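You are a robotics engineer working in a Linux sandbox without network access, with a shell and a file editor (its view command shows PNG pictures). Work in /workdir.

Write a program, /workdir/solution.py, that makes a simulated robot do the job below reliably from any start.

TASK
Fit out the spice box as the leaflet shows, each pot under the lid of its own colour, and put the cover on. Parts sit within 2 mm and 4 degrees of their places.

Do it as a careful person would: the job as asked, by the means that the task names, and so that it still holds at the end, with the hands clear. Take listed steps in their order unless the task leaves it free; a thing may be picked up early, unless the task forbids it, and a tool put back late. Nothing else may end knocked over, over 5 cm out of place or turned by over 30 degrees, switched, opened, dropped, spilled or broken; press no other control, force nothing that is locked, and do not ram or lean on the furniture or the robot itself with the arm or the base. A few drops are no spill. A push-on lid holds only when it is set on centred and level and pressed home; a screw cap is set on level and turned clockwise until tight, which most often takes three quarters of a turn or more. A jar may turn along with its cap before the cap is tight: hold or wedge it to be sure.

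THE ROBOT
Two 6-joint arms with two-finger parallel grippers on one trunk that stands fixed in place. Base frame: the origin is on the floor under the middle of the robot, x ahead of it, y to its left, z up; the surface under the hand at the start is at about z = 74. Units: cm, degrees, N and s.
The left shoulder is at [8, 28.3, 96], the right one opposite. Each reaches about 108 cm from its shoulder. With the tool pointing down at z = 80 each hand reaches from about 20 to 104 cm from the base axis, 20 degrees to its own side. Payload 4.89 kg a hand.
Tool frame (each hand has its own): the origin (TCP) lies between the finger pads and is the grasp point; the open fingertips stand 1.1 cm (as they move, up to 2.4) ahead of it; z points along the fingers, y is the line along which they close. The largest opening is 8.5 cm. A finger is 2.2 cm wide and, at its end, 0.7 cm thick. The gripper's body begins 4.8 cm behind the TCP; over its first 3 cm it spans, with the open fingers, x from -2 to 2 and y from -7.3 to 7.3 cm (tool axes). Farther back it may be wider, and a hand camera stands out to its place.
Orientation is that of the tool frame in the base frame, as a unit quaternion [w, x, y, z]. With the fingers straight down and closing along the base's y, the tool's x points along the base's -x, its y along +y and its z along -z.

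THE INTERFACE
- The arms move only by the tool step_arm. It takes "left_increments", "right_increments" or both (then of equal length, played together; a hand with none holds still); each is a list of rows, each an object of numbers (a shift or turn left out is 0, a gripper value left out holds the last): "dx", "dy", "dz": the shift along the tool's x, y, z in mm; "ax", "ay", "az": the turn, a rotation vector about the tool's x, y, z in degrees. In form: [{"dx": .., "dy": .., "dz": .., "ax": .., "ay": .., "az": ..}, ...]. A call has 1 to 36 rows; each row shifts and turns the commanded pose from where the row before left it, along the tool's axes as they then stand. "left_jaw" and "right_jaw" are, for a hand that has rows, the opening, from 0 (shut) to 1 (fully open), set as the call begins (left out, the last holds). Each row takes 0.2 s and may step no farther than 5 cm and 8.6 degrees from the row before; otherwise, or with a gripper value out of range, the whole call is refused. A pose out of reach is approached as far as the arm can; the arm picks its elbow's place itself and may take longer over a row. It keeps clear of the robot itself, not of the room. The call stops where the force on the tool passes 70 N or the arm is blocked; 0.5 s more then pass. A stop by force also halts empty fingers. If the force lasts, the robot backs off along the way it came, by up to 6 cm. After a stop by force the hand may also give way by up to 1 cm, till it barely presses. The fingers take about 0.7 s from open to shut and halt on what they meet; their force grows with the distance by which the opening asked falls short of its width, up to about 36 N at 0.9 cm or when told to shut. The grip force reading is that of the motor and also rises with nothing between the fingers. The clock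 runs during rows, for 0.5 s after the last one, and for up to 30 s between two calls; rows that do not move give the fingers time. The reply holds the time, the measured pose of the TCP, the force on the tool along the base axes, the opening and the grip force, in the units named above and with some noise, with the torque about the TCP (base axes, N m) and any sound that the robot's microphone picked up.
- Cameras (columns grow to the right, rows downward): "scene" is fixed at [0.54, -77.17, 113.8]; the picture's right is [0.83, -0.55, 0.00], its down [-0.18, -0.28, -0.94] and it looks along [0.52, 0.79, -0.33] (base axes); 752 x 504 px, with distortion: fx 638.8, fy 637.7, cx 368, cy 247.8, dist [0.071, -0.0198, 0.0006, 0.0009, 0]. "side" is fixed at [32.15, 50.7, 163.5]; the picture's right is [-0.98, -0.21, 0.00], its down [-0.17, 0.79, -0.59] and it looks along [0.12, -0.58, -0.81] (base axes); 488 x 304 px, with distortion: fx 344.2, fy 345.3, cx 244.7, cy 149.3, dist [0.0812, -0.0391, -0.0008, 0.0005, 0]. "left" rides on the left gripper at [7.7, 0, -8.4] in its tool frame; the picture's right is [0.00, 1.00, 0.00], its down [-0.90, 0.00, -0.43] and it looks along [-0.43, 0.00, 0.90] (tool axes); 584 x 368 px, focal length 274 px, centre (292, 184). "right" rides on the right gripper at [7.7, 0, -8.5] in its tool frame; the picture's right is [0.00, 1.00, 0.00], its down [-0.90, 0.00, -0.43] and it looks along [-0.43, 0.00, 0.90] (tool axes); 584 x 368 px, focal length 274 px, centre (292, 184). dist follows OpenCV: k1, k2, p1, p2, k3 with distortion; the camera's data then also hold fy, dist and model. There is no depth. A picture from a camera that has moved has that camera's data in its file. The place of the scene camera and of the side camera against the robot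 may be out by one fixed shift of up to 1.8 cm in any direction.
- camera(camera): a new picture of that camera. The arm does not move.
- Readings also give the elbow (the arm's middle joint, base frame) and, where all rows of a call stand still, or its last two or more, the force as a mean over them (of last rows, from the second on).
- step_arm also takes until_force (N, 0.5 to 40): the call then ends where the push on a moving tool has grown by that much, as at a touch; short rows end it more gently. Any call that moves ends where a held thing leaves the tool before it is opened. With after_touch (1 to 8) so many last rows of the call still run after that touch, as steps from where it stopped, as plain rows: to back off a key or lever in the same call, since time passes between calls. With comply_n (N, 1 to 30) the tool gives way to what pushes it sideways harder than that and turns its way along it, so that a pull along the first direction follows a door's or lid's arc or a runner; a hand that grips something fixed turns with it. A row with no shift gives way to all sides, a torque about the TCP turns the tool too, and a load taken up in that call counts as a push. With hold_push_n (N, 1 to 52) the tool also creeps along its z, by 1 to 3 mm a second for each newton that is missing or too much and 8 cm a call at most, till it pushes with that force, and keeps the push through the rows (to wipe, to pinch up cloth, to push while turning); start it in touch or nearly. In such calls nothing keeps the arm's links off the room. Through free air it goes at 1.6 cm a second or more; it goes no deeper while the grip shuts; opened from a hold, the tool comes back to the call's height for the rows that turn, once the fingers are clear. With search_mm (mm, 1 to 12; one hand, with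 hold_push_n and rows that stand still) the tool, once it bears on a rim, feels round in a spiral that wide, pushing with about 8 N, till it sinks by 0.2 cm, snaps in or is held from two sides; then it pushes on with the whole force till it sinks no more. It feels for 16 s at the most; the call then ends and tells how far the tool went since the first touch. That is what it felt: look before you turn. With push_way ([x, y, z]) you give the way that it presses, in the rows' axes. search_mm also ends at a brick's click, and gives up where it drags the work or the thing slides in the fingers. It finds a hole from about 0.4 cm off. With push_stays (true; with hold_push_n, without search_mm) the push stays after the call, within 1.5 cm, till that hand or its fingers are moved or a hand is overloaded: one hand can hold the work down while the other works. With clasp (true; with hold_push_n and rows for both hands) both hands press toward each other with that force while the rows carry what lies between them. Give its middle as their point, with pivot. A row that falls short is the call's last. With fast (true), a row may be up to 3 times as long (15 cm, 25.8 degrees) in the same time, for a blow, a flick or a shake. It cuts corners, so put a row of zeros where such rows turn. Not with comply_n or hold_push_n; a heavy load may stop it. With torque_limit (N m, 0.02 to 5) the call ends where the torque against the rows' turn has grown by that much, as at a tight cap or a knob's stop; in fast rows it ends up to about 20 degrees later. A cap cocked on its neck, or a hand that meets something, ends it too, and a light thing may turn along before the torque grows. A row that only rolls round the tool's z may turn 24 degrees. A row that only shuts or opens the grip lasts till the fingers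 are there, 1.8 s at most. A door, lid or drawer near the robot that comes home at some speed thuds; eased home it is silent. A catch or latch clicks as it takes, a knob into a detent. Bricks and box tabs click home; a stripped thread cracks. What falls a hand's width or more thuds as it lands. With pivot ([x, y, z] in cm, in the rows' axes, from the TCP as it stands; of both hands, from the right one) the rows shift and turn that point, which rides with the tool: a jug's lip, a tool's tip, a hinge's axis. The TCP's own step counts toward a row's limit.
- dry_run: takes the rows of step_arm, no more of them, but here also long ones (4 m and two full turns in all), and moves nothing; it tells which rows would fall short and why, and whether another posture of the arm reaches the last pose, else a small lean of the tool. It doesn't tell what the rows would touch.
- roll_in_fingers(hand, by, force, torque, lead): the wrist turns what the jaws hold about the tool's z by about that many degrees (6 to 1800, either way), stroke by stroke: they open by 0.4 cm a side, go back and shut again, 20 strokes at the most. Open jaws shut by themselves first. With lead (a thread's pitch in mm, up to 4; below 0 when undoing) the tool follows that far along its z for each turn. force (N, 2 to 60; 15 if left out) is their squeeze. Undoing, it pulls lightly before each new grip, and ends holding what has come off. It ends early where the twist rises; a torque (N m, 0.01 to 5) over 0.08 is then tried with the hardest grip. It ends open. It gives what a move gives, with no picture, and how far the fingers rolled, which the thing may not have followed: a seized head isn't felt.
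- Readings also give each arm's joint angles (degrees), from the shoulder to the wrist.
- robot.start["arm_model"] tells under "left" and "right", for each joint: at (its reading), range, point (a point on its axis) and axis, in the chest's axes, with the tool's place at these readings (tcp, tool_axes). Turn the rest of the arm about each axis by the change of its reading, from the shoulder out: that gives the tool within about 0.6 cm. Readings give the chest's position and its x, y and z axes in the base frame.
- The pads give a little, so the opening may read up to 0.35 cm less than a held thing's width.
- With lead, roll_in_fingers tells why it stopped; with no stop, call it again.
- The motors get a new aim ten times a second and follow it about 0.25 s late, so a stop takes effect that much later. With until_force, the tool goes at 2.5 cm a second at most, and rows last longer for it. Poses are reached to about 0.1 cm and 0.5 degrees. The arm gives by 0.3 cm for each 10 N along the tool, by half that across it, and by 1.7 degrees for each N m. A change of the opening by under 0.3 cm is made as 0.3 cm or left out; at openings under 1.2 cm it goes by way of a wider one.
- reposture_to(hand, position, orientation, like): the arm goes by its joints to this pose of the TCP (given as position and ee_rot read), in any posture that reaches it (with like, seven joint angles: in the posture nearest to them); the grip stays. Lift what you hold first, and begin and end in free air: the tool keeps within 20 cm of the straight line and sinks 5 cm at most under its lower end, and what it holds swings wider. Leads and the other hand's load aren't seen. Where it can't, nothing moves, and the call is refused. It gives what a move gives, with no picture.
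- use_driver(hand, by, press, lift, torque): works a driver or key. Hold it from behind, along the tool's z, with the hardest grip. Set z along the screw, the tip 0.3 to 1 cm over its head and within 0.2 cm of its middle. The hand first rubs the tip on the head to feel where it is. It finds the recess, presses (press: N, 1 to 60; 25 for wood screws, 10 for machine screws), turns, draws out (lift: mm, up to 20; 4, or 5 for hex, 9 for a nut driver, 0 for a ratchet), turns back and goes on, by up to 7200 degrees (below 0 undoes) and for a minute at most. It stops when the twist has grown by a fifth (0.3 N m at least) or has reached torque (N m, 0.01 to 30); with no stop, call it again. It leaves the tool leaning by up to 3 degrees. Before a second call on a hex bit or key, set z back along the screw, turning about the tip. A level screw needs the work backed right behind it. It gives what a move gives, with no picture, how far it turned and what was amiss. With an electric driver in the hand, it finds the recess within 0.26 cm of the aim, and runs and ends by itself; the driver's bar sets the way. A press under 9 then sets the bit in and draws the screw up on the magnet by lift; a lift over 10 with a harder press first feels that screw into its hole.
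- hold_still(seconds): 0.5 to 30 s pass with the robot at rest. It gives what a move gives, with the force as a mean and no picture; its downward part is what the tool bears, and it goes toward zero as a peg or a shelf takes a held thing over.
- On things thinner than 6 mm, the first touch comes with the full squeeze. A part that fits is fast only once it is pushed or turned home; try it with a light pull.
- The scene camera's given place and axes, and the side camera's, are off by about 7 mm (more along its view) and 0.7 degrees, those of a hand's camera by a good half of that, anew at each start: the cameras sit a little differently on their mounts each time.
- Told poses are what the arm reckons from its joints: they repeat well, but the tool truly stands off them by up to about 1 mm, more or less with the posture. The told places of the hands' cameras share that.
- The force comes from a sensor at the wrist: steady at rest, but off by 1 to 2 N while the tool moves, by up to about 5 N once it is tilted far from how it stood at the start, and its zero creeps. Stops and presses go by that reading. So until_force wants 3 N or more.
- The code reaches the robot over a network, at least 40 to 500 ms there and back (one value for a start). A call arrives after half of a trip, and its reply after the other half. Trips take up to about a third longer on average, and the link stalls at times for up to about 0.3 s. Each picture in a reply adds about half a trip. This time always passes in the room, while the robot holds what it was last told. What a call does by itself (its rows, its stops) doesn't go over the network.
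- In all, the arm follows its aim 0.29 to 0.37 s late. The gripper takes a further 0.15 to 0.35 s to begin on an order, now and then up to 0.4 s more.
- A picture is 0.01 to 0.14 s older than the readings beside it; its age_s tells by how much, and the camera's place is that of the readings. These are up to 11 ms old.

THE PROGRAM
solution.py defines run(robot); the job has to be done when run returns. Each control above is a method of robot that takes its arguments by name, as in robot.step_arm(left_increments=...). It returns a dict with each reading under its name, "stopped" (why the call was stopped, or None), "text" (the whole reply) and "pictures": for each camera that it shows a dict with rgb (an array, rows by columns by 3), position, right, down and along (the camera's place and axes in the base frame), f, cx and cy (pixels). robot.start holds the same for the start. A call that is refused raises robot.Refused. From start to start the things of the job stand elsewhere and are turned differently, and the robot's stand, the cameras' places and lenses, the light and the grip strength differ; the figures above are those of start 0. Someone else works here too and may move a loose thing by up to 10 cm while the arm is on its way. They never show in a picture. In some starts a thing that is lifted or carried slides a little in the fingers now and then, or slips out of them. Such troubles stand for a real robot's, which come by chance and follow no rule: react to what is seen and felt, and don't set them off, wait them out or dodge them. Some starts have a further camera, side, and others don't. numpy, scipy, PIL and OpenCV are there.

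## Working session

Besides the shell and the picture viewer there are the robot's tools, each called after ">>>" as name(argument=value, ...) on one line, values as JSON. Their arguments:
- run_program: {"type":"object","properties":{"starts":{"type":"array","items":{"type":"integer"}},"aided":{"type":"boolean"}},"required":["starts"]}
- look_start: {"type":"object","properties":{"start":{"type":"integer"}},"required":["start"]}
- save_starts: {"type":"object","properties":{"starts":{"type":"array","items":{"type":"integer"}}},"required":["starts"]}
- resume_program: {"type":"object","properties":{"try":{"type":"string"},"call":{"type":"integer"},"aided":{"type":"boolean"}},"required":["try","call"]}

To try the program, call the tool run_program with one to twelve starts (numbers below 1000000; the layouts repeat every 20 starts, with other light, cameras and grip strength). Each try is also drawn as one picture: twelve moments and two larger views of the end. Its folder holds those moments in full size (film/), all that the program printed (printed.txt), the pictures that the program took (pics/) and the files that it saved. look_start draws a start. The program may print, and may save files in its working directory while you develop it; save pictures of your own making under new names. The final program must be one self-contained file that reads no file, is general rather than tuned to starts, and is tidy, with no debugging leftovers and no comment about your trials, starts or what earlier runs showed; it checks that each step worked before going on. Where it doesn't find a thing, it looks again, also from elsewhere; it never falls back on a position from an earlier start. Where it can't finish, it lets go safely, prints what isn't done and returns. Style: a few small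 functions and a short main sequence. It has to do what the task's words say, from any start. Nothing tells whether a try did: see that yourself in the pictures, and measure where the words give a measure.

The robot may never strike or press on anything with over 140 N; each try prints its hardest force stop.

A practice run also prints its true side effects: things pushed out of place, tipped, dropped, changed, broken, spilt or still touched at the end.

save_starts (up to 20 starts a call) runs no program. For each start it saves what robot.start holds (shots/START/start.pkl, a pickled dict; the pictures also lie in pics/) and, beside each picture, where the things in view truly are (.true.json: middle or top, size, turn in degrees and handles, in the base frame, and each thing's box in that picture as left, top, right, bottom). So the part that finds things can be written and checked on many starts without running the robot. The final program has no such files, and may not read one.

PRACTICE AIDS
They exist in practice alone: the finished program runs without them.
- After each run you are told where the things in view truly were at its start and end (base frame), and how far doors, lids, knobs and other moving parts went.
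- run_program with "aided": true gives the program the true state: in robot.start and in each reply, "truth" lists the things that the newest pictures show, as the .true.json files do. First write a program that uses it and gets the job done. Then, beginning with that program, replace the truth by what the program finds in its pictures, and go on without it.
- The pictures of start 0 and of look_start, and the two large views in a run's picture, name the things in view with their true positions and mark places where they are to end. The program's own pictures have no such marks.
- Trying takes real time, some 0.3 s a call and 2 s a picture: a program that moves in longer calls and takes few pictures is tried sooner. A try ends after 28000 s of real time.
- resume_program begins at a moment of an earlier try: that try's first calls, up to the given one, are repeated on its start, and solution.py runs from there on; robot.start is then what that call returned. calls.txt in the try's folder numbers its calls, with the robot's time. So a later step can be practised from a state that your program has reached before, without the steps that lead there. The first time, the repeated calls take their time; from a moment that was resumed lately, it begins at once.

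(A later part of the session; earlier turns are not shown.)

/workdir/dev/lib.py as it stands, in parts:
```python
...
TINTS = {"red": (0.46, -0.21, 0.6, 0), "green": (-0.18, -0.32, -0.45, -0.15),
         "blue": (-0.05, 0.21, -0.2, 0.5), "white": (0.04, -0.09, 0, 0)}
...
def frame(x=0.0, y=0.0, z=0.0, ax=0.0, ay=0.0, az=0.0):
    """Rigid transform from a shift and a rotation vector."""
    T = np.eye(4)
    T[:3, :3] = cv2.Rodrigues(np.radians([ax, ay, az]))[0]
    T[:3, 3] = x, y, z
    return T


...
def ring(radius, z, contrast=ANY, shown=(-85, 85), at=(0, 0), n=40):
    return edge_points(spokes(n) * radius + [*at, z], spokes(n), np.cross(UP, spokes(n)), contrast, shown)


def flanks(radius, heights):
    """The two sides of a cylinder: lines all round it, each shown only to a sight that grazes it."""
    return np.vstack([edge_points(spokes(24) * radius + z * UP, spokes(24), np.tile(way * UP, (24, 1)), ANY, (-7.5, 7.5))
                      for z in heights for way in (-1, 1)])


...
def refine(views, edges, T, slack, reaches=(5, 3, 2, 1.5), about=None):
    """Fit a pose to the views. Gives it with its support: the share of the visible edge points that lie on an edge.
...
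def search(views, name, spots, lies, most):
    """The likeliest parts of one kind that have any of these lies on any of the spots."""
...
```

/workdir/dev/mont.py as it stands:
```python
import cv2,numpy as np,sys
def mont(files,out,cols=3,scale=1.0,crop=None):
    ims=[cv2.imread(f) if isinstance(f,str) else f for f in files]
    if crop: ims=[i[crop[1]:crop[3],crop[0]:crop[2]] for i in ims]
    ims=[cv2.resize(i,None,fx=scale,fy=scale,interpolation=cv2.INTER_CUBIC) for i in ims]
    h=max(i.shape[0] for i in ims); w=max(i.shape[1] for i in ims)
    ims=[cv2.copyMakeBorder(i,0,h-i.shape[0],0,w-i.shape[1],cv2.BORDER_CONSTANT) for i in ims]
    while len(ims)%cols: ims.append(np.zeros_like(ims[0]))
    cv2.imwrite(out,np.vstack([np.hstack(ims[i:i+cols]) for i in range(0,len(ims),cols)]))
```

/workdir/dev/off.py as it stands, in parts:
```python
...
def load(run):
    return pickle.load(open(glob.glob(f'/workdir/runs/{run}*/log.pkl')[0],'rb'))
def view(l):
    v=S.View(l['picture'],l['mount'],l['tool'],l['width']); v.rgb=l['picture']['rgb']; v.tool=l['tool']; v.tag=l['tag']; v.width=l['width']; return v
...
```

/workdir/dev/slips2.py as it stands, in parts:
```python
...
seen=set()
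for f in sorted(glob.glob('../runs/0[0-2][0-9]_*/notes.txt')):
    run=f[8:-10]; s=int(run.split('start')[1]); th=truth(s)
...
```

View /tmp/a.png

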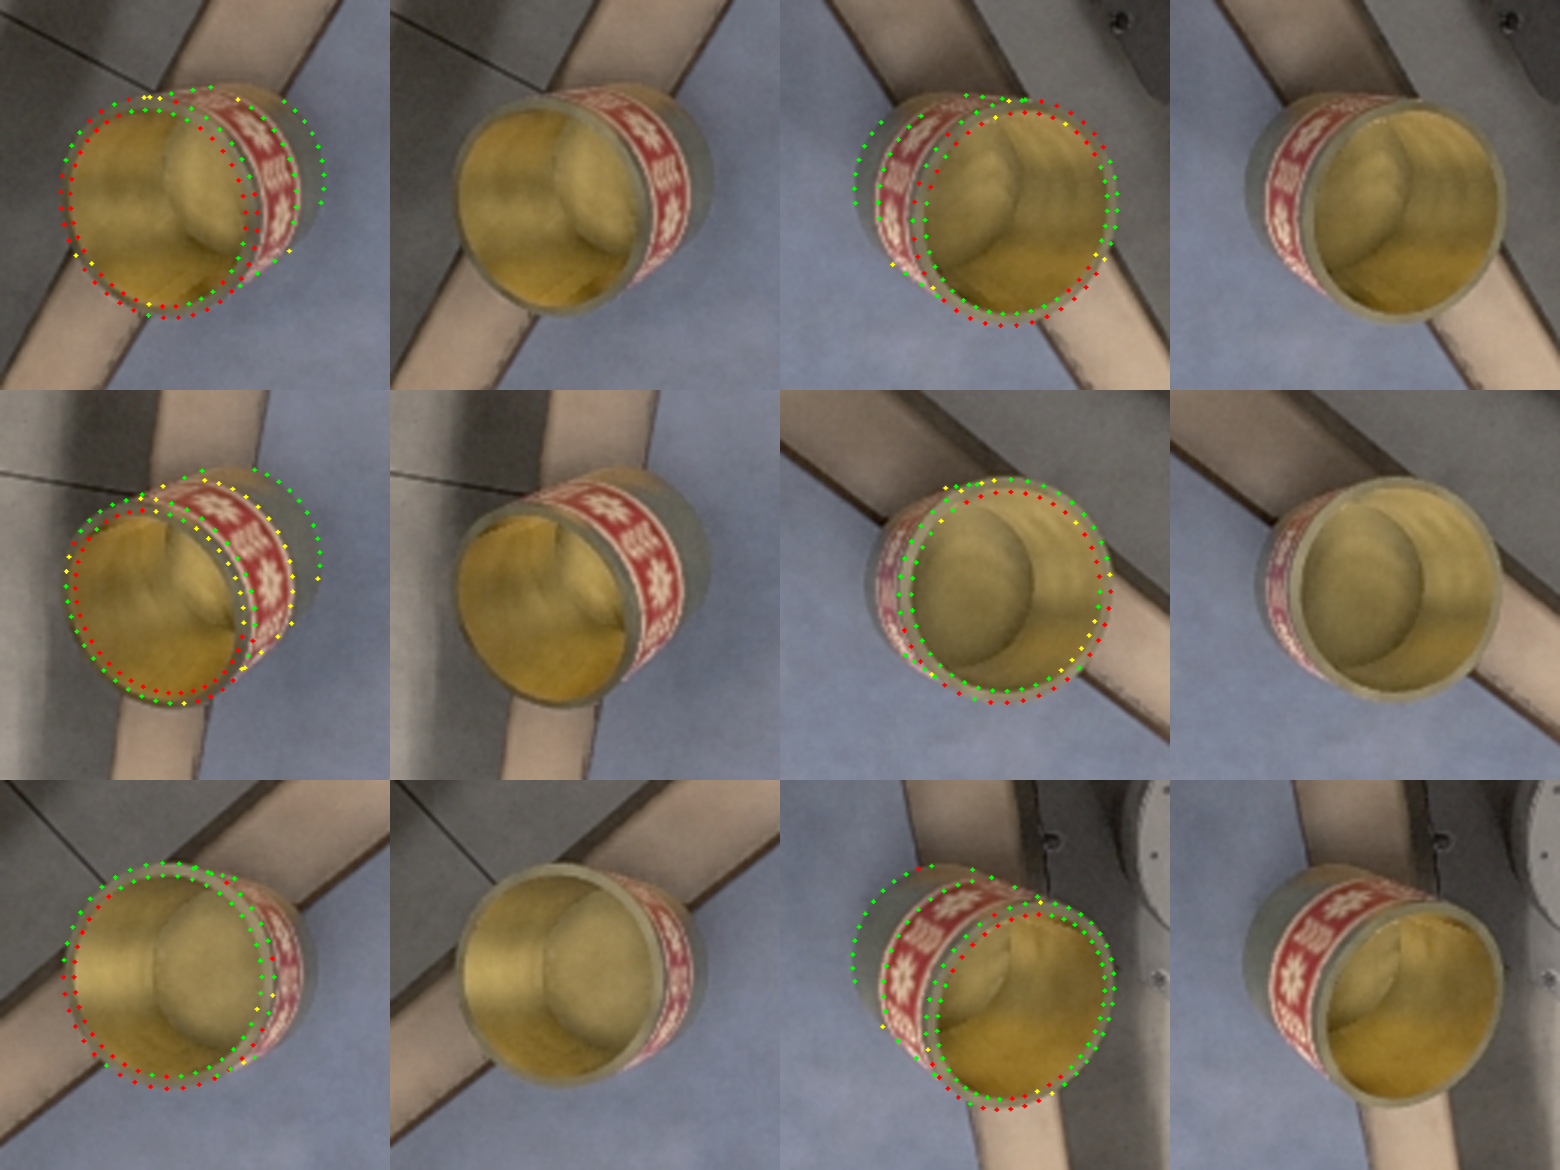

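```bash
cd /workdir/dev; cat > w3.py <<'E'
from off import *
import re,sys
from scipy.spatial.transform import Rotation as R
A=S.POT
def pot(hi=210,c1=S.DARKER,c2=S.LIGHTER,c3=S.OFF_BRASS,c4=S.ONTO_BRASS):
    return np.vstack([S.ring(2.22, 4.2, c1, (-55, 55)), S.ring(1.98, 4.2, c2, (-80, 80)), S.ring(2.17, 4.2, 0, (90, 166)),
                 S.ring(2.2, 3.8, c3, (40, 140)), S.ring(2.2, 2.05, c4, (14, 160)), S.ring(2.14, 0.04, 0, (14, hi)),
                 S.flanks(2.2, (0.6, 1.5, 2.5, 3.4))])
M=dict(A=A,B=pot(262),C=pot(262,0,0),D=pot(262,0,S.ONTO_BRASS*-1),E=pot(262,0,0,0,0))
rows=[]
for f in sorted(glob.glob('../runs/02[2347]*/notes.txt')):
    L=None
    for l in open(f):
        m=re.search(r' p(\d+) +inspect \[(.*?)\] ([\d.]+) moved \[.*?\] pot (.*)',l)
        if not m: continue
        v=np.array(m.group(2).split(),float); T=S.frame(*v); s=float(m.group(3)); i=int(m.group(1))
        if s>0.7 and T[2,2]>0.97: continue
        if L is None: L=pickle.load(open(f.replace('notes.txt','log.pkl'),'rb'))
        V=[view(L[i-1]),view(L[i])]
        r={k:S.refine(V,e,T,(.1,.1,.1,2,2,2),(2,1.5))[1] for k,e in M.items()}
        print(f[8:19],i,v[:3].round(1),int(np.degrees(np.arccos(T[2,2]))),s,' '.join(f'{k}{x:.2f}' for k,x in r.items()),m.group(4),flush=True)
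E
python3 w3.py
```

```text
022_start50 39 [32.4  4.7 74.9] 0 0.45 A0.45 B0.45 C0.46 D0.46 E0.44 [-0.2  -0.36]
022_start50 63 [45.2 -3.3 75.3] 0 0.62 A0.63 B0.63 C0.71 D0.65 E0.68 [-0.04  0.09]
022_start52 68 [55.5  6.6 75.5] 0 0.64 A0.64 B0.64 C0.72 D0.65 E0.69 [ 0.19 -0.03]
022_start52 74 [55.4 12.8 75.3] 0 0.56 A0.57 B0.57 C0.59 D0.54 E0.59 [ 0.14 -0.27]
022_start54 41 [42.  27.7 74.9] 0 0.48 A0.47 B0.47 C0.50 D0.51 E0.47 [-0.24 -0.39]
022_start55 35 [ 50.6 -10.8  75. ] 0 0.69 A0.69 B0.69 C0.81 D0.68 E0.79 [ 0.39 -0.33]
022_start55 39 [71.5  3.2 75.4] 0 0.6 A0.60 B0.60 C0.78 D0.64 E0.76 [ 0.32 -0.45]
022_start55 46 [71.5 -3.1 75.2] 0 0.59 A0.60 B0.60 C0.73 D0.55 E0.70 [ 0.07 -0.51]
022_start55 52 [65.3 -3.  75.4] 0 0.53 A0.53 B0.53 C0.73 D0.59 E0.70 [ 0.13 -0.2 ]
022_start55 54 [ 67.7 -19.3  75.1] 0 0.66 A0.65 B0.65 C0.76 D0.54 E0.82 [ 0.05 -0.06]
022_start55 59 [65.3  3.1 75.4] 0 0.69 A0.69 B0.69 C0.71 D0.55 E0.65 [ 0.12 -0.28]
022_start58 64 [50.4  6.8 75.3] 1 0.7 A0.70 B0.70 C0.71 D0.61 E0.70 [ 0.07 -0.09]
022_start59 63 [ 46.3 -16.3  77.2] 88 0.65 A0.66 B0.64 C0.67 D0.54 E0.67 [ 0.79 -0.22]
022_start59 65 [ 46.3 -16.2  77.1] 88 0.66 A0.66 B0.66 C0.72 D0.58 E0.72 [ 0.81 -0.21]
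022_start59 86 [63.1  9.  75.8] 68 0.26 A0.26 B0.26 C0.26 D0.26 E0.26 [-0.12  0.17]
022_start59 104 [56.8 -8.1 75.2] 1 0.6 A0.60 B0.60 C0.68 D0.57 E0.65 [-0.1  -0.43]
022_start59 106 [56.6 33.  74.5] 16 0.83 A0.83 B0.83 C0.78 D0.65 E0.76 [-0.22  0.41]
022_start59 112 [50.5 -8.3 75.2] 0 0.55 A0.54 B0.54 C0.71 D0.63 E0.69 [-0.01  0.1 ]
022_start59 118 [50.4 -2.  75.2] 1 0.61 A0.61 B0.61 C0.68 D0.56 E0.66 [ 0.03 -0.21]
022_start60 52 [45.5 -3.2 75.2] 0 0.66 A0.66 B0.66 C0.76 D0.52 E0.74 [ 0.07 -0.06]
022_start61 44 [71.7  3.3 75.5] 0 0.63 A0.63 B0.63 C0.72 D0.62 E0.70 [ 0.29 -0.56]
022_start61 50 [71.8 -3.1 75.2] 0 0.59 A0.59 B0.59 C0.73 D0.66 E0.70 [ 0.03 -0.49]
022_start61 54 [ 56.3 -14.   75.1] 0 0.66 A0.66 B0.66 C0.71 D0.62 E0.75 [ 0.01 -0.11]
022_start61 58 [65.5 -3.1 75.4] 0 0.52 A0.52 B0.52 C0.71 D0.71 E0.68 [ 0.09 -0.35]
022_start61 65 [65.5  3.  75.2] 0 0.6 A0.60 B0.60 C0.73 D0.64 E0.69 [ 0.11 -0.19]
022_start63 37 [51.7 -1.7 75.2] 0 0.64 A0.64 B0.64 C0.71 D0.50 E0.65 [ 0.48 -0.37]
022_start63 45 [33.7 32.2 74.8] 24 0.77 A0.77 B0.77 C0.70 D0.51 E0.71 [-0.14  0.41]
022_start63 49 [45.4 -7.9 75.3] 0 0.63 A0.63 B0.63 C0.74 D0.49 E0.69 [0.03 0.08]
023_start61 43 [71.7  3.1 75.5] 0 0.61 A0.60 B0.60 C0.74 D0.63 E0.71 [ 0.26 -0.54  0.4  -0.17]
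023_start61 49 [71.6 -3.2 75.2] 1 0.59 A0.58 B0.58 C0.76 D0.62 E0.76 [ 0.03 -0.5  -0.12 -0.24]
023_start61 55 [65.6 -3.2 75.2] 0 0.58 A0.58 B0.58 C0.74 D0.65 E0.68 [ 0.1  -0.15 -0.03  0.29]
023_start61 57 [ 56.3 -14.   75.1] 1 0.66 A0.66 B0.66 C0.71 D0.62 E0.77 [ 0.   -0.11  0.   -0.02]
023_start61 61 [65.4  3.2 75.5] 1 0.64 A0.63 B0.63 C0.71 D0.70 E0.65 [ 0.09 -0.34 -0.    0.  ]
023_start62 39 [67.6  1.6 74.9] 25 0.8 A0.79 B0.79 C0.71 D0.39 E0.70 [-0.31 -0.5  -0.82 -0.34]
023_start65 38 [51.7 -7.1 75.2] 0 0.66 A0.66 B0.66 C0.74 D0.55 E0.72 [ 0.41 -0.4   0.44 -0.19]
023_start65 40 [43.9 28.1 74.6] 15 0.79 A0.79 B0.79 C0.75 D0.56 E0.74 [-0.34 -0.38 -0.82 -0.23]
023_start65 50 [ 45.5 -13.2  75.2] 0 0.7 A0.69 B0.69 C0.75 D0.53 E0.73 [ 0.04  0.04 -0.08  0.44]
023_start65 56 [45.6 -7.1 75.2] 0 0.6 A0.59 B0.59 C0.75 D0.56 E0.73 [ 0.08 -0.19  0.01 -0.02]
023_start68 27 [27.8  3.4 76.9] 83 0.48 A0.50 B0.50 C0.50 D0.50 E0.48 [-0.07  0.16  0.   -0.  ]
023_start68 29 [ 30.6 -18.7  75. ] 27 0.54 A0.54 B0.54 C0.80 D0.78 E0.76 [ 0.78 -0.21  1.14  0.18]
023_start68 37 [ 30.6 -18.7  75. ] 27 0.52 A0.52 B0.52 C0.80 D0.76 E0.74 [ 0.79 -0.2   1.12  0.2 ]
023_start68 51 [ 30.6 -18.7  75. ] 26 0.69 A0.69 B0.69 C0.83 D0.78 E0.82 [ 0.8  -0.19  1.25  0.16]
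023_start68 53 [ 30.6 -18.8  75. ] 26 0.69 A0.69 B0.69 C0.84 D0.81 E0.84 [ 0.77 -0.23  1.18  0.12]
023_start68 57 [51.6  3.1 75.4] 0 0.68 A0.67 B0.67 C0.71 D0.67 E0.67 [ 0.42 -0.51  0.41 -0.29]
023_start68 63 [51.6 -3.  75.4] 0 0.7 A0.70 B0.70 C0.79 D0.68 E0.76 [ 0.03 -0.56 -0.08 -0.33]
023_start68 69 [45.4 -3.1 75.2] 1 0.56 A0.57 B0.57 C0.65 D0.52 E0.64 [ 0.06 -0.01 -0.07  0.44]
023_start68 75 [45.4  3.2 75.2] 0 0.7 A0.69 B0.69 C0.71 D0.60 E0.68 [ 0.09 -0.28 -0.01 -0.04]
023_start69 53 [56.7 -1.9 75.4] 0 0.7 A0.69 B0.69 C0.72 D0.62 E0.69 [ 0.44 -0.51  0.51 -0.32]
023_start69 59 [56.6 -8.2 75.3] 1 0.63 A0.63 B0.63 C0.73 D0.61 E0.71 [-0.03 -0.48 -0.22 -0.31]
023_start69 66 [50.5 -8.  75.4] 0 0.68 A0.68 B0.68 C0.71 D0.60 E0.70 [ 0.04  0.   -0.1   0.5 ]
023_start71 37 [51.8 13.  75.3] 0 0.62 A0.62 B0.62 C0.75 D0.62 E0.73 [ 0.37 -0.48  0.61 -0.2 ]
023_start71 43 [51.7  6.8 75.2] 0 0.59 A0.58 B0.58 C0.76 D0.61 E0.74 [ 0.02 -0.5  -0.12 -0.32]
023_start71 52 [45.7  6.7 75.2] 2 0.55 A0.54 B0.54 C0.71 D0.60 E0.70 [ 0.06 -0.14 -0.09  0.46]
023_start71 54 [36.2  0.1 75. ] 1 0.61 A0.61 B0.61 C0.72 D0.52 E0.74 [ 0.05 -0.09  0.01 -0.  ]
023_start71 59 [45.6 13.  75.4] 1 0.6 A0.59 B0.59 C0.69 D0.53 E0.64 [ 0.13 -0.35  0.02 -0.04]
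023_start73 39 [81.6  3.1 75.3] 0 0.6 A0.60 B0.60 C0.73 D0.66 E0.70 [ 0.3  -0.48  0.42 -0.23]
023_start73 46 [81.6 -3.2 75.3] 0 0.57 A0.56 B0.56 C0.75 D0.65 E0.73 [ 0.02 -0.46 -0.07 -0.24]
023_start73 48 [60.4  7.5 74.8] 23 0.78 A0.79 B0.79 C0.89 D0.67 E0.84 [-0.08  0.23 -0.36  0.76]
023_start73 52 [75.4 -3.1 75.3] 0 0.52 A0.51 B0.51 C0.69 D0.64 E0.65 [ 0.1  -0.17 -0.02  0.31]
023_start73 58 [75.3  2.9 75.4] 0 0.62 A0.63 B0.63 C0.75 D0.55 E0.72 [ 0.09 -0.26  0.01 -0.01]
024_start64 52 [56.5  8.  75.4] 0 0.69 A0.69 B0.69 C0.71 D0.64 E0.71 [ 0.39 -0.46  0.41 -0.23]
024_start64 69 [63.1  8.6 76.9] 88 0.67 A0.68 B0.61 C0.61 D0.61 E0.60 [-0.41 -0.44 -0.82 -0.38]
024_start67 50 [ 57.2 -25.1  77.4] 90 0.28 A0.28 B0.27 C0.27 D0.27 E0.21 [-0.04  0.13  0.05 -0.06]
024_start67 79 [57.9  0.7 76.6] 83 0.42 A0.42 B0.42 C0.42 D0.42 E0.43 [ 0.01  0.13  0.01 -0.02]
024_start67 81 [62.1  5.2 77.8] 101 0.4 A0.39 B0.39 C0.39 D0.39 E0.38 [ 0.22 -0.19  0.01 -0.01]
024_start67 83 [93.8 22.  79.7] 168 0.2 A0.28 B0.25 C0.25 D0.25 E0.25 None
024_start67 85 [81.3  2.9 76.5] 31 0.92 A0.92 B0.92 C0.91 D0.57 E0.89 [ 0.81 -0.39  1.07 -0.23]
024_start67 110 [55.8  3.3 76.7] 87 0.25 A0.24 B0.24 C0.24 D0.24 E0.19 [ 0.04 -0.17  0.05 -0.07]
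024_start67 112 [ 60.5 -19.7  74.6] 28 0.25 A0.24 B0.24 C0.28 D0.25 E0.28 [-0.03  0.21 -0.1   0.24]
024_start67 139 [68.5 -2.7 77.2] 89 0.8 A0.80 B0.80 C0.84 D0.78 E0.76 [-0.1   0.32 -0.34  0.7 ]
024_start70 65 [47.2 10.4 78. ] 100 0.22 A0.23 B0.20 C0.20 D0.20 E0.21 [-0.09  0.18  0.01 -0.09]
024_start70 85 [51.8  3.2 75.3] 0 0.58 A0.58 B0.58 C0.71 D0.51 E0.70 [ 0.35 -0.39  0.43 -0.18]
024_start70 91 [51.7 -3.2 75.3] 0 0.54 A0.54 B0.54 C0.79 D0.59 E0.75 [-0.02 -0.38 -0.11 -0.19]
024_start70 114 [45.5 -3.2 75.3] 1 0.57 A0.57 B0.57 C0.69 D0.59 E0.67 [ 0.03 -0.03 -0.03  0.31]
024_start70 133 [ 42.8 -23.6  77.2] 88 0.56 A0.56 B0.58 C0.66 D0.55 E0.61 [ 0.07 -0.15 -0.01  0.01]
024_start70 148 [ 42.  -28.2  75.1] 0 0.7 A0.70 B0.70 C0.78 D0.60 E0.82 [ 0.1  -0.22 -0.   -0.03]
024_start70 152 [45.5  3.2 75.5] 0 0.62 A0.61 B0.61 C0.77 D0.61 E0.72 [ 0.12 -0.32  0.01  0.  ]
027_start36 63 [40.4 -5.1 75. ] 24 0.86 A0.86 B0.86 C0.89 D0.70 E0.88 [-0.37 -0.36 -0.85 -0.22]
027_start36 69 [44.3 32.3 74.9] 23 0.78 A0.77 B0.77 C0.74 D0.51 E0.68 [-0.13  0.46 -0.47  0.87]
027_start36 75 [55.4 -8.1 75.4] 1 0.65 A0.64 B0.64 C0.70 D0.56 E0.67 [ 0.06  0.05 -0.1   0.51]
027_start55 58 [71.4  3.2 75.4] 0 0.64 A0.65 B0.65 C0.68 D0.63 E0.66 [ 0.37 -0.42  0.37 -0.17]
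027_start55 64 [71.4 -3.1 75.2] 1 0.65 A0.65 B0.65 C0.69 D0.57 E0.68 [ 0.07 -0.53 -0.09 -0.29]
027_start55 70 [65.3 -3.1 75.4] 1 0.58 A0.58 B0.58 C0.67 D0.63 E0.63 [ 0.14 -0.19 -0.02  0.27]
027_start55 72 [ 67.7 -19.4  75. ] 0 0.67 A0.67 B0.67 C0.75 D0.60 E0.83 [ 0.06 -0.1  -0.01 -0.  ]
027_start55 76 [65.2  3.  75.4] 1 0.66 A0.65 B0.65 C0.70 D0.60 E0.70 [ 0.14 -0.3   0.01 -0.01]
027_start62 72 [63.1 -8.9 79. ] 178 0.51 A0.72 B0.77 C0.77 D0.77 E0.77 [ 0.61 -0.21  0.68  0.14]
027_start62 74 [33.6  8.8 78.6] 100 0.26 A0.23 B0.22 C0.22 D0.22 E0.21 [ 0.1  -0.17  0.01 -0.03]
027_start62 76 [63.1 -8.9 79. ] 177 0.5 A0.72 B0.77 C0.77 D0.77 E0.77 [ 0.51 -0.22  0.64  0.11]
027_start62 78 [63.1 -8.9 79. ] 177 0.47 A0.67 B0.69 C0.69 D0.69 E0.70 [ 0.55 -0.23  0.7   0.11]
027_start62 80 [63.1 -8.9 79. ] 178 0.54 A0.73 B0.77 C0.77 D0.77 E0.78 [ 0.52 -0.18  0.68  0.14]
027_start62 82 [63.1 -8.9 79.1] 179 0.48 A0.69 B0.76 C0.76 D0.76 E0.76 [ 0.5  -0.16  0.77  0.17]
027_start62 96 [63.2 -8.8 79.1] 179 0.48 A0.66 B0.72 C0.72 D0.72 E0.72 [ 0.57 -0.17  0.76  0.15]
027_start62 98 [63.2 -8.7 79. ] 177 0.48 A0.70 B0.75 C0.75 D0.75 E0.76 [ 0.58 -0.19  0.81  0.18]
027_start62 100 [77.9 21.6 75.8] 6 0.62 A0.64 B0.64 C0.59 D0.56 E0.59 [ 0.11 -0.29  0.02 -0.05]
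027_start62 102 [78.  21.6 75.8] 5 0.53 A0.53 B0.53 C0.50 D0.47 E0.49 [ 0.1  -0.28 -0.05  0.11]
027_start62 110 [67.9  1.8 74.8] 22 0.85 A0.85 B0.85 C0.72 D0.41 E0.71 [-0.31 -0.49 -0.82 -0.31]
027_start62 122 [78.  21.6 75.8] 5 0.63 A0.64 B0.64 C0.65 D0.65 E0.63 [ 0.11 -0.24 -0.1   0.25]
027_start62 137 [63.1 -8.7 79. ] 178 0.54 A0.77 B0.80 C0.80 D0.80 E0.82 [ 0.58 -0.25  0.73  0.08]
027_start62 139 [63.1 -8.7 79. ] 178 0.52 A0.74 B0.81 C0.81 D0.81 E0.83 [ 0.63 -0.21  0.78  0.14]
027_start62 153 [63.1 -8.9 79.1] 178 0.46 A0.64 B0.71 C0.71 D0.71 E0.72 [ 0.56 -0.25  0.73  0.18]
027_start62 155 [63.1 -8.9 79. ] 178 0.49 A0.69 B0.76 C0.76 D0.76 E0.77 [ 0.58 -0.2   0.64  0.15]
027_start62 157 [34.1  5.7 77.9] 106 0.31 A0.29 B0.26 C0.26 D0.26 E0.25 [ 0.13 -0.18  0.02 -0.03]
027_start62 159 [34.9 10.4 78.1] 94 0.21 A0.19 B0.19 C0.19 D0.19 E0.21 [ 0.07 -0.16  0.02 -0.03]
027_start62 161 [63.1 -8.8 79.1] 178 0.42 A0.64 B0.74 C0.74 D0.74 E0.76 [ 0.58 -0.24  0.66  0.14]
027_start62 163 [63.1 -8.9 79. ] 178 0.49 A0.71 B0.76 C0.76 D0.76 E0.76 [ 0.61 -0.24  0.7   0.12]
027_start62 165 [63.1 -8.9 79. ] 178 0.51 A0.66 B0.79 C0.79 D0.79 E0.80 [ 0.6  -0.23  0.68  0.14]
027_start62 167 [33.5 12.6 77.8] 101 0.24 A0.24 B0.22 C0.22 D0.22 E0.20 [ 0.08 -0.14  0.01 -0.02]
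027_start62 169 [76.8 23.9 75.3] 53 0.5 A0.51 B0.51 C0.51 D0.51 E0.51 [ 0.18 -0.5   0.03 -0.09]
027_start62 171 [51.5  6.8 76.8] 105 0.35 A0.33 B0.33 C0.35 D0.35 E0.36 [ 0.13 -0.44  0.06 -0.1 ]
027_start62 173 [50.9  6.1 79.2] 105 0.38 A0.40 B0.40 C0.40 D0.40 E0.40 [ 0.13 -0.44  0.07 -0.12]
027_start62 175 [48.1  1.7 75.4] 31 0.32 A0.33 B0.33 C0.31 D0.29 E0.36 [ 0.22 -0.32  0.12 -0.13]
027_start62 177 [57.9  9.2 75.6] 25 0.43 A0.40 B0.40 C0.46 D0.33 E0.43 [ 0.13 -0.28  0.07 -0.14]
027_start62 179 [49.9  7.6 77.8] 108 0.34 A0.33 B0.32 C0.32 D0.32 E0.35 [ 0.18 -0.51  0.08 -0.19]
027_start62 181 [47.4  5.  81.9] 106 0.35 A0.31 B0.32 C0.32 D0.32 E0.36 [ 0.21 -0.41  0.07 -0.09]
027_start62 183 [47.   4.8 82.4] 108 0.34 A0.36 B0.33 C0.33 D0.33 E0.35 [ 0.13 -0.2   0.09 -0.1 ]
027_start62 185 [57.2  3.4 76.4] 24 0.4 A0.39 B0.39 C0.40 D0.32 E0.40 [ 0.1  -0.55  0.02 -0.27]
027_start62 187 [57.5  2.6 75. ] 14 0.4 A0.42 B0.42 C0.42 D0.33 E0.44 [ 0.04 -0.62 -0.06 -0.44]
027_start62 189 [58.6  4.6 75.9] 60 0.28 A0.32 B0.32 C0.34 D0.30 E0.32 [ 0.18 -0.72  0.05 -0.34]
027_start62 191 [49.7  5.2 83.7] 110 0.28 A0.31 B0.30 C0.30 D0.30 E0.24 [ 0.01  0.05  0.09 -0.15]
027_start62 193 [57.7  1.  77.4] 27 0.34 A0.33 B0.33 C0.33 D0.27 E0.33 [ 0.26 -0.8   0.09 -0.17]
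027_start62 195 [50.2  5.7 80.9] 105 0.29 A0.29 B0.28 C0.30 D0.30 E0.24 [ 0.13 -0.43  0.05 -0.07]
027_start62 197 [46.3  6.3 78. ] 13 0.19 A0.19 B0.19 C0.26 D0.20 E0.26 [0.02 0.01 0.04 0.03]
027_start62 199 [47.3  6.2 78.7] 1 0.18 A0.18 B0.18 C0.25 D0.17 E0.25 [ 0.02 -0.15  0.06  0.18]
027_start62 213 [63.2 -8.7 79. ] 177 0.5 A0.66 B0.77 C0.77 D0.77 E0.76 [ 0.57 -0.22  0.81  0.12]
027_start62 215 [63.2 -8.7 79.1] 178 0.52 A0.72 B0.78 C0.78 D0.78 E0.80 [ 0.53 -0.23  0.77  0.16]
027_start62 217 [63.2 -8.7 79. ] 177 0.48 A0.71 B0.73 C0.73 D0.73 E0.73 [ 0.59 -0.17  0.82  0.2 ]
027_start62 231 [63.1 -8.7 79. ] 177 0.47 A0.67 B0.69 C0.69 D0.69 E0.70 [ 0.66 -0.24  0.79  0.08]
027_start62 233 [63.1 -8.7 79. ] 178 0.5 A0.71 B0.77 C0.77 D0.77 E0.80 [ 0.57 -0.29  0.69  0.05]
027_start62 235 [63.1 -8.7 79. ] 177 0.52 A0.74 B0.78 C0.78 D0.78 E0.82 [ 0.54 -0.28  0.69  0.07]
027_start62 237 [63.1 -8.7 79. ] 177 0.52 A0.74 B0.75 C0.75 D0.75 E0.79 [ 0.64 -0.22  0.83  0.12]
027_start62 251 [63.1 -8.9 79. ] 178 0.43 A0.61 B0.73 C0.73 D0.73 E0.71 [ 0.57 -0.23  0.73  0.14]
027_start62 253 [33.8 11.4 77.8] 94 0.23 A0.26 B0.26 C0.26 D0.26 E0.25 [ 0.09 -0.14  0.01 -0.03]
027_start62 255 [33.5 10.1 77.5] 98 0.25 A0.24 B0.21 C0.21 D0.21 E0.21 [ 0.1  -0.15  0.02 -0.02]
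027_start62 257 [33.8 12.8 77.9] 95 0.27 A0.26 B0.26 C0.26 D0.26 E0.26 [ 0.09 -0.15  0.02 -0.03]
027_start62 259 [63.1 -8.9 79. ] 178 0.45 A0.67 B0.68 C0.68 D0.68 E0.68 [ 0.6  -0.24  0.73  0.14]
027_start62 261 [63.1 -8.9 79. ] 178 0.49 A0.66 B0.73 C0.73 D0.73 E0.73 [ 0.55 -0.16  0.76  0.18]
027_start62 263 [63.1 -8.9 79. ] 178 0.49 A0.70 B0.75 C0.75 D0.75 E0.75 [ 0.59 -0.22  0.66  0.15]
027_start62 265 [51.3  7.1 76.8] 102 0.35 A0.35 B0.34 C0.35 D0.34 E0.31 [ 0.15 -0.45  0.09 -0.14]
027_start62 267 [50.3  1.8 78.9] 158 0.4 A0.56 B0.47 C0.47 D0.47 E0.45 [ 0.13 -0.45  0.09 -0.23]
027_start62 269 [49.3  5.4 80.2] 101 0.24 A0.25 B0.25 C0.25 D0.25 E0.27 [ 0.02  0.04  0.04 -0.08]
027_start62 271 [49.7  5.3 83.9] 129 0.21 A0.30 B0.26 C0.26 D0.26 E0.28 [-0.01  0.08  0.08 -0.14]
027_start62 273 [49.3  5.4 83. ] 114 0.27 A0.29 B0.26 C0.26 D0.26 E0.24 [-0.    0.09  0.04 -0.1 ]
027_start62 275 [56.7  3.  78.4] 49 0.36 A0.35 B0.35 C0.38 D0.32 E0.40 [ 0.3  -0.93  0.17 -0.4 ]
027_start62 277 [46.5  2.  75.8] 53 0.23 A0.22 B0.22 C0.27 D0.28 E0.30 [ 0.15 -0.39  0.07 -0.11]
027_start62 279 [47.9  4.6 82.1] 99 0.32 A0.30 B0.29 C0.33 D0.34 E0.37 [ 0.19 -0.48  0.1  -0.1 ]
027_start62 281 [50.1  7.8 77.5] 106 0.4 A0.37 B0.34 C0.34 D0.34 E0.35 [ 0.19 -0.59  0.08 -0.2 ]
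027_start62 283 [49.6 -1.8 81.6] 79 0.28 A0.31 B0.31 C0.30 D0.29 E0.32 [ 0.    0.07  0.09 -0.23]
027_start62 285 [47.4  6.4 81.6] 108 0.27 A0.26 B0.25 C0.25 D0.25 E0.26 [ 0.18 -0.32  0.1  -0.22]
027_start62 287 [47.   4.9 81.9] 107 0.38 A0.35 B0.35 C0.35 D0.35 E0.37 [ 0.14 -0.15  0.11 -0.14]
027_start62 289 [49.2  3.5 82.9] 105 0.24 A0.23 B0.23 C0.23 D0.22 E0.24 [ 0.01  0.09  0.06 -0.1 ]
027_start62 291 [57.3  4.  77.4] 38 0.33 A0.31 B0.31 C0.31 D0.30 E0.34 [ 0.27 -0.77  0.19 -0.43]
027_start62 293 [48.7  5.9 81.3] 36 0.2 A0.19 B0.19 C0.22 D0.19 E0.24 [ 0.05 -0.15  0.22 -0.23]
027_start62 295 [48.   7.4 80.4] 33 0.18 A0.20 B0.20 C0.20 D0.17 E0.22 [0.03 0.01 0.15 0.02]
027_start62 297 [47.6  6.6 78.2] 1 0.22 A0.21 B0.21 C0.25 D0.21 E0.26 [ 0.06 -0.06  0.06  0.14]
027_start62 311 [63.2 -8.7 79. ] 176 0.52 A0.75 B0.78 C0.78 D0.78 E0.77 [ 0.59 -0.17  0.82  0.2 ]
027_start62 313 [63.2 -8.7 79. ] 176 0.54 A0.74 B0.79 C0.79 D0.79 E0.75 [ 0.6  -0.18  0.81  0.16]
027_start62 315 [63.2 -8.7 79. ] 178 0.52 A0.71 B0.77 C0.77 D0.77 E0.77 [ 0.53 -0.23  0.79  0.21]
027_start62 330 [ 50.7 -11.6  76.9] 88 0.64 A0.65 B0.61 C0.67 D0.61 E0.71 [ 0.86 -0.27  1.06 -0.07]
027_start62 345 [56.9 -6.3 77. ] 88 0.74 A0.75 B0.75 C0.76 D0.66 E0.77 [ 0.86 -0.27  1.19 -0.14]
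027_start68 27 [27.8 -2.  77. ] 80 0.42 A0.43 B0.43 C0.43 D0.43 E0.40 [-0.04  0.14 -0.   -0.  ]
027_start68 29 [27.8  3.6 77. ] 82 0.49 A0.49 B0.49 C0.49 D0.49 E0.49 [-0.07  0.16  0.    0.  ]
027_start68 31 [ 30.6 -18.7  75. ] 27 0.51 A0.50 B0.50 C0.78 D0.77 E0.72 [ 0.79 -0.2   1.15  0.18]
027_start68 33 [ 30.6 -18.7  75. ] 27 0.51 A0.50 B0.50 C0.77 D0.75 E0.71 [ 0.75 -0.21  1.11  0.19]
027_start68 35 [ 30.6 -18.7  75. ] 27 0.49 A0.49 B0.49 C0.72 D0.66 E0.68 [ 0.73 -0.16  1.1   0.19]
027_start68 37 [27.8  1.9 76.9] 83 0.47 A0.46 B0.46 C0.46 D0.46 E0.45 [-0.07  0.16 -0.   -0.  ]
027_start68 39 [ 29.  -18.7  78.5] 167 0.48 A0.66 B0.61 C0.61 D0.61 E0.61 None
027_start68 44 [62.1  2.9 76.9] 104 0.26 A0.26 B0.26 C0.26 D0.26 E0.25 [-0.07  0.17 -0.    0.02]
027_start68 63 [ 30.6 -18.8  75. ] 26 0.68 A0.68 B0.68 C0.83 D0.83 E0.81 [ 0.82 -0.2   1.2   0.12]
027_start68 82 [ 30.6 -18.8  74.7] 24 0.47 A0.47 B0.47 C0.63 D0.68 E0.68 [ 0.69 -0.29  0.89  0.  ]
027_start68 84 [ 30.5 -18.8  74.6] 23 0.42 A0.43 B0.43 C0.47 D0.58 E0.52 [ 0.77 -0.29  0.96  0.03]
027_start68 86 [30.   5.3 77.5] 95 0.3 A0.30 B0.30 C0.30 D0.30 E0.32 [ 0.03 -0.06  0.02 -0.03]
027_start68 88 [ 30.5 -18.8  74.6] 23 0.45 A0.45 B0.45 C0.65 D0.67 E0.63 [ 0.74 -0.29  0.92  0.03]
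027_start68 90 [29.   0.4 77.8] 108 0.32 A0.29 B0.25 C0.25 D0.25 E0.26 [ 0.13 -0.19  0.02 -0.03]
027_start68 92 [68.  20.5 78.1] 147 0.24 A0.35 B0.31 C0.31 D0.31 E0.33 [ 0.18 -0.21  0.07 -0.08]
027_start68 94 [76.3 16.4 79.2] 126 0.55 A0.53 B0.52 C0.52 D0.52 E0.48 [ 0.05 -0.09  0.01 -0.03]
027_start68 96 [69.7 18.4 73.4] 19 0.27 A0.28 B0.28 C0.31 D0.30 E0.28 [ 0.05 -0.13  0.02 -0.02]
027_start68 98 [76.2 16.5 78.8] 119 0.45 A0.50 B0.50 C0.46 D0.37 E0.32 [ 0.05 -0.09  0.01 -0.03]
027_start68 100 [70.2 19.3 73.5] 26 0.25 A0.24 B0.24 C0.26 D0.26 E0.23 [ 0.04 -0.11  0.04 -0.08]
027_start68 102 [69.6 19.  78.9] 176 0.23 A0.35 B0.30 C0.30 D0.30 E0.31 [ 0.04 -0.13  0.02 -0.01]
027_start68 119 [ 30.6 -18.7  75. ] 27 0.49 A0.49 B0.49 C0.78 D0.75 E0.73 [ 0.78 -0.21  1.14  0.19]
027_start68 121 [ 30.6 -18.8  74.8] 26 0.47 A0.47 B0.47 C0.55 D0.66 E0.55 [ 0.66 -0.18  0.96  0.16]
027_start68 123 [ 30.6 -18.7  75. ] 27 0.5 A0.50 B0.50 C0.78 D0.77 E0.73 [ 0.76 -0.21  1.14  0.21]
027_start68 125 [ 30.5 -18.7  74.7] 22 0.4 A0.39 B0.39 C0.48 D0.44 E0.50 [ 0.67 -0.16  0.83  0.12]
027_start68 127 [27.9 -2.9 76.7] 80 0.38 A0.35 B0.35 C0.35 D0.35 E0.39 [-0.05  0.15  0.   -0.  ]
027_start68 129 [75.9 -0.4 79. ] 173 0.43 A0.65 B0.55 C0.55 D0.55 E0.50 [ 0.04 -0.08  0.03 -0.02]
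027_start68 151 [ 30.6 -18.8  75. ] 26 0.67 A0.66 B0.66 C0.79 D0.76 E0.79 [ 0.82 -0.21  1.23  0.12]
027_start68 153 [ 30.6 -18.7  75. ] 26 0.69 A0.68 B0.68 C0.80 D0.72 E0.79 [ 0.81 -0.24  1.21  0.12]
027_start68 163 [51.6 -3.  75.3] 0 0.7 A0.70 B0.70 C0.79 D0.69 E0.78 [ 0.04 -0.59 -0.14 -0.35]
027_start68 169 [45.4 -3.  75.2] 2 0.58 A0.58 B0.58 C0.65 D0.55 E0.63 [ 0.06 -0.07 -0.05  0.38]
```

```bash
cd /workdir/dev; cat > w4.py <<'E'
from off import *
import re
rows=[]
for f in sorted(glob.glob('../runs/02[347]*/notes.txt')):
    step=None;last=None
    for l in open(f):
        m=re.search(r'STEP (\w+) (\w+)',l)
        if m: step=m.groups(); last=None
        m=re.search(r' inspect \[(.*?)\] ([\d.]+) moved \[.*?\] (pot|lid) \[(.*)\]',l)
        if m: last=np.array(m.group(4).split(),float),np.array(m.group(1).split(),float)
        if ' grip ' in l and last is not None and step and step[1]!='None':
            c={k:np.sum((last[0]-v)**2) for k,v in S.TINTS.items()}
            rows.append((step,c[step[1]]-min(c.values()),{k:round(x-c[step[1]],2) for k,x in c.items()},f[8:19],last[0],c[step[1]])); last=None
print(len(rows))
for r in sorted(rows,key=lambda r:-r[1])[:8]: print(r)
for kind in('pot','lid'):
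  for col in S.TINTS:
    rs=[r for r in rows if r[0]==(kind,col) and r[1]<0.3]
    a=np.array([r[4] for r in rs])
    print(kind,col,len(rs),'min margin to others',{k:float(min(r[2][k] for r in rs)) for k in S.TINTS},'own',np.percentile([r[5] for r in rs],[50,100]).round(2),a.min(0),a.max(0))
E
python3 w4.py; python3 - <<'E'
import pickle
d=pickle.load(open('/workdir/dev/TINT.pkl','rb')); print(type(d),len(d)); print(d[0] if isinstance(d,list) else list(d.items())[0])
E
```

```text
154
(('pot', 'white'), np.float64(1.6092), {'red': np.float64(-1.61), 'green': np.float64(1.63), 'blue': np.float64(1.26), 'white': np.float64(0.0)}, '027_start62', array([ 0.86, -0.27,  1.19, -0.14]), np.float64(2.1405))
(('pot', 'white'), np.float64(1.4531999999999998), {'red': np.float64(-1.45), 'green': np.float64(1.54), 'blue': np.float64(1.14), 'white': np.float64(0.0)}, '027_start62', array([ 0.86, -0.27,  1.06, -0.07]), np.float64(1.8333))
(('pot', 'white'), np.float64(1.2), {'red': np.float64(-1.2), 'green': np.float64(1.54), 'blue': np.float64(0.73), 'white': np.float64(0.0)}, '027_start62', array([ 0.63, -0.17,  1.03,  0.22]), np.float64(1.4638))
(('pot', 'white'), np.float64(0.8424000000000001), {'red': np.float64(-0.84), 'green': np.float64(1.25), 'blue': np.float64(0.67), 'white': np.float64(0.0)}, '027_start62', array([ 0.53, -0.23,  0.79,  0.21]), np.float64(0.9279000000000002))
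(('pot', 'red'), np.float64(0.39959999999999996), {'red': np.float64(0.0), 'green': np.float64(-0.09), 'blue': np.float64(0.11), 'white': np.float64(-0.4)}, '027_start62', array([ 0.16, -0.25,  0.01,  0.  ]), np.float64(0.4397))
(('lid', 'red'), np.float64(0.20399999999999996), {'red': np.float64(0.0), 'green': np.float64(0.32), 'blue': np.float64(0.32), 'white': np.float64(-0.2)}, '023_start73', array([ 0.25, -0.1 ,  0.14, -0.04]), np.float64(0.2694))
(('lid', 'green'), np.float64(0.1489), {'red': np.float64(0.5), 'green': np.float64(0.0), 'blue': np.float64(0.4), 'white': np.float64(-0.15)}, '024_start67', array([-0.06, -0.23, -0.04, -0.11]), np.float64(0.1922))
(('lid', 'green'), np.float64(0.14430000000000004), {'red': np.float64(0.5), 'green': np.float64(0.0), 'blue': np.float64(0.41), 'white': np.float64(-0.14)}, '023_start67', array([-0.06, -0.24, -0.04, -0.11]), np.float64(0.19050000000000003))
pot red 20 min margin to others {'red': 0.0, 'green': 1.37, 'blue': 1.13, 'white': 0.5} own [0.16 0.51] [ 0.4  -0.48  0.57 -0.24] [ 0.81 -0.03  1.21  0.3 ]
pot green 20 min margin to others {'red': 0.94, 'green': 0.0, 'blue': 0.65, 'white': 0.17} own [0.08 0.26] [-0.41 -0.5  -0.85 -0.38] [ 0.   -0.19 -0.24 -0.1 ]
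pot blue 20 min margin to others {'red': 0.71, 'green': 0.59, 'blue': 0.0, 'white': 0.13} own [0.1  0.28] [-0.17 -0.04 -0.48  0.47] [ 0.1   0.46 -0.06  0.9 ]
pot white 18 min margin to others {'red': 0.45, 'green': 0.28, 'blue': 0.29, 'white': 0.0} own [0.   0.03] [ 0.   -0.23 -0.04 -0.04] [ 0.12 -0.07  0.01  0.08]
lid red 18 min margin to others {'red': 0.0, 'green': 0.32, 'blue': 0.32, 'white': -0.2} own [0.09 0.27] [ 0.25 -0.34  0.14 -0.07] [ 0.57 -0.1   0.41 -0.01]
lid green 19 min margin to others {'red': 0.5, 'green': 0.0, 'blue': 0.4, 'white': -0.15} own [0.1  0.19] [-0.18 -0.41 -0.22 -0.15] [-0.06 -0.23 -0.04 -0.08]
lid blue 18 min margin to others {'red': 0.55, 'green': 0.3, 'blue': 0.0, 'white': -0.11} own [0.1  0.18] [-0.07  0.12 -0.12  0.12] [ 0.01  0.23 -0.03  0.26]
lid white 16 min margin to others {'red': 0.45, 'green': 0.29, 'blue': 0.35, 'white': 0.0} own [0.   0.02] [-0.   -0.2   0.   -0.06] [ 0.11 -0.02  0.04  0.  ]
<class 'list'> 1208
{'run': '013_start22', 'p': 25, 'name': 'pot', 'colour': 'blue', 'kind': 'survey', 'T': array([[ 9.99999254e-01, -1.91908793e-06, -1.22172816e-03,
         4.24400000e+01],
       [-1.91908793e-06,  9.99995065e-01, -3.14158670e-03,
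         1.47900000e+01],
       [ 1.22172816e-03,  3.14158670e-03,  9.99994319e-01,
         7.49700000e+01],
       [ 0.00000000e+00,  0.00000000e+00,  0.00000000e+00,
         1.00000000e+00]]), 'views': [{'rgb': array([[[ 68,  67,  75],
        [ 69,  67,  76],
        [ 68,  67,  77],
        ...,
        [ 56,  56,  67],
        [ 57,  57,  67],
        [ 55,  55,  65]],

       [[ 64,  63,  72],
        [ 65,  65,  74],
        [ 66,  67,  76],
        ...,
        [ 59,  60,  69],
        [ 56,  59,  67],
        [ 56,  57,  67]],

       [[ 62,  62,  70],
        [ 65,  66,  75],
        [ 67,  67,  77],
        ...,
        [ 60,  62,  71],
        [ 58,  62,  71],
        [ 56,  58,  69]],

       ...,

       [[183, 152,  95],
        [184, 152,  95],
        [184, 152,  95],
        ...,
        [ 77,  77,  88],
        [ 76,  76,  86],
        [ 75,  77,  86]],

       [[178, 148,  92],
        [181, 151,  94],
        [183, 151,  94],
        ...,
        [ 75,  75,  86],
        [ 75,  75,  86],
        [ 75,  76,  87]],

       [[179, 149,  93],
        [179, 150,  93],
        [179, 147,  91],
        ...,
        [ 74,  74,  84],
        [ 77,  77,  86],
        [ 77,  77,  86]]], shape=(120, 120, 3), dtype=uint8), 'free': array([[1, 1, 1, ..., 1, 1, 1],
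       [1, 1, 1, ..., 1, 1, 1],
       [1, 1, 1, ..., 1, 1, 1],
       ...,
       [1, 1, 1, ..., 1, 1, 1],
       [1, 1, 1, ..., 1, 1, 1],
       [1, 1, 1, ..., 1, 1, 1]], shape=(120, 120), dtype=uint8), 'pose': array([[ 6.64424360e-03,  9.03900466e-01,  4.27691246e-01,
         3.28061453e+01],
       [ 9.99975837e-01, -6.88023829e-03, -9.93783402e-04,
         1.54506147e+01],
       [ 2.04433641e-03,  4.27687515e-01, -9.03924339e-01,
         1.05582531e+02],
       [ 0.00000000e+00,  0.00000000e+00,  0.00000000e+00,
         1.00000000e+00]]), 'focal': 274.4, 'centre': array([66.5, 92.5], dtype=float32), 'side': 'left', 'i': 20}, {'rgb': array([[[ 78,  77,  87],
        [ 77,  77,  85],
        [ 74,  74,  83],
        ...,
        [ 70,  72,  84],
        [ 73,  74,  87],
        [ 71,  73,  86]],

       [[ 78,  78,  87],
        [ 76,  76,  85],
        [ 74,  74,  83],
        ...,
        [ 68,  68,  81],
        [ 72,  72,  85],
        [ 71,  74,  86]],

       [[ 77,  76,  86],
        [ 75,  76,  86],
        [ 75,  77,  86],
        ...,
        [ 69,  69,  82],
        [ 70,  70,  84],
        [ 69,  71,  84]],

       ...,

       [[176, 142,  85],
        [176, 143,  85],
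        [174, 142,  85],
        ...,
        [ 85,  85,  97],
        [ 84,  84,  95],
        [ 85,  86,  96]],

       [[175, 141,  84],
        [176, 142,  86],
        [176, 143,  86],
        ...,
        [ 86,  86,  98],
        [ 84,  84,  96],
        [ 87,  86,  98]],

       [[175, 142,  85],
        [174, 140,  85],
        [173, 140,  83],
        ...,
        [ 84,  85,  97],
        [ 83,  83,  96],
        [ 84,  84,  97]]], shape=(120, 120, 3), dtype=uint8), 'free': array([[1, 1, 1, ..., 1, 1, 1],
       [1, 1, 1, ..., 1, 1, 1],
       [1, 1, 1, ..., 1, 1, 1],
       ...,
       [1, 1, 1, ..., 1, 1, 1],
       [1, 1, 1, ..., 1, 1, 1],
       [1, 1, 1, ..., 1, 1, 1]], shape=(120, 120), dtype=uint8), 'pose': array([[ 6.76860316e-03,  9.03765802e-01,  4.27973785e-01,
         3.28860089e+01],
       [ 9.99972975e-01, -7.34553089e-03, -3.03244342e-04,
         3.74601613e+01],
       [ 2.86963279e-03,  4.27964272e-01, -9.03791097e-01,
         1.05492766e+02],
       [ 0.00000000e+00,  0.00000000e+00,  0.00000000e+00,
         1.00000000e+00]]), 'focal': 274.4, 'centre': array([269.5,  91.5], dtype=float32), 'side': 'left', 'i': 23}, {'rgb': array([[[ 70,  63,  56],
        [ 69,  58,  47],
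        [ 82,  64,  49],
        ...,
        [ 76,  75,  87],
        [ 75,  75,  85],
        [ 74,  74,  82]],

       [[ 66,  56,  51],
        [ 71,  56,  45],
        [ 95,  74,  58],
        ...,
        [ 75,  72,  85],
        [ 72,  71,  83],
        [ 75,  74,  83]],

       [[ 68,  55,  47],
        [ 75,  57,  44],
        [103,  79,  61],
        ...,
        [ 74,  74,  85],
        [ 75,  76,  85],
        [ 76,  76,  84]],

       ...,

       [[ 25,  21,  15],
        [ 24,  21,  15],
        [ 25,  20,  15],
        ...,
        [232, 195, 124],
        [233, 194, 126],
        [234, 195, 127]],

       [[ 21,  17,  12],
        [ 24,  20,  15],
        [ 26,  22,  16],
        ...,
        [236, 199, 130],
        [238, 200, 131],
        [236, 198, 131]],

       [[ 21,  16,  11],
        [ 23,  18,  13],
        [ 27,  21,  16],
        ...,
        [235, 199, 130],
        [234, 197, 128],
        [233, 196, 127]]], shape=(120, 120, 3), dtype=uint8), 'free': array([[1, 1, 1, ..., 1, 1, 1],
       [1, 1, 1, ..., 1, 1, 1],
       [1, 1, 1, ..., 1, 1, 1],
       ...,
       [0, 0, 0, ..., 1, 1, 1],
       [0, 0, 0, ..., 1, 1, 1],
       [0, 0, 0, ..., 1, 1, 1]], shape=(120, 120), dtype=uint8), 'pose': array([[ 9.07944904e-01,  3.80107413e-01,  1.76506106e-01,
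         4.27599397e+01],
       [ 4.19087797e-01, -8.22269934e-01, -3.85016329e-01,
         3.43334104e+01],
       [-1.21189695e-03,  4.23545170e-01, -9.05874175e-01,
         1.05612085e+02],
       [ 0.00000000e+00,  0.00000000e+00,  0.00000000e+00,
         1.00000000e+00]]), 'focal': 274.4, 'centre': array([130.5,  28.5], dtype=float32), 'side': 'left', 'i': 25}]}
```

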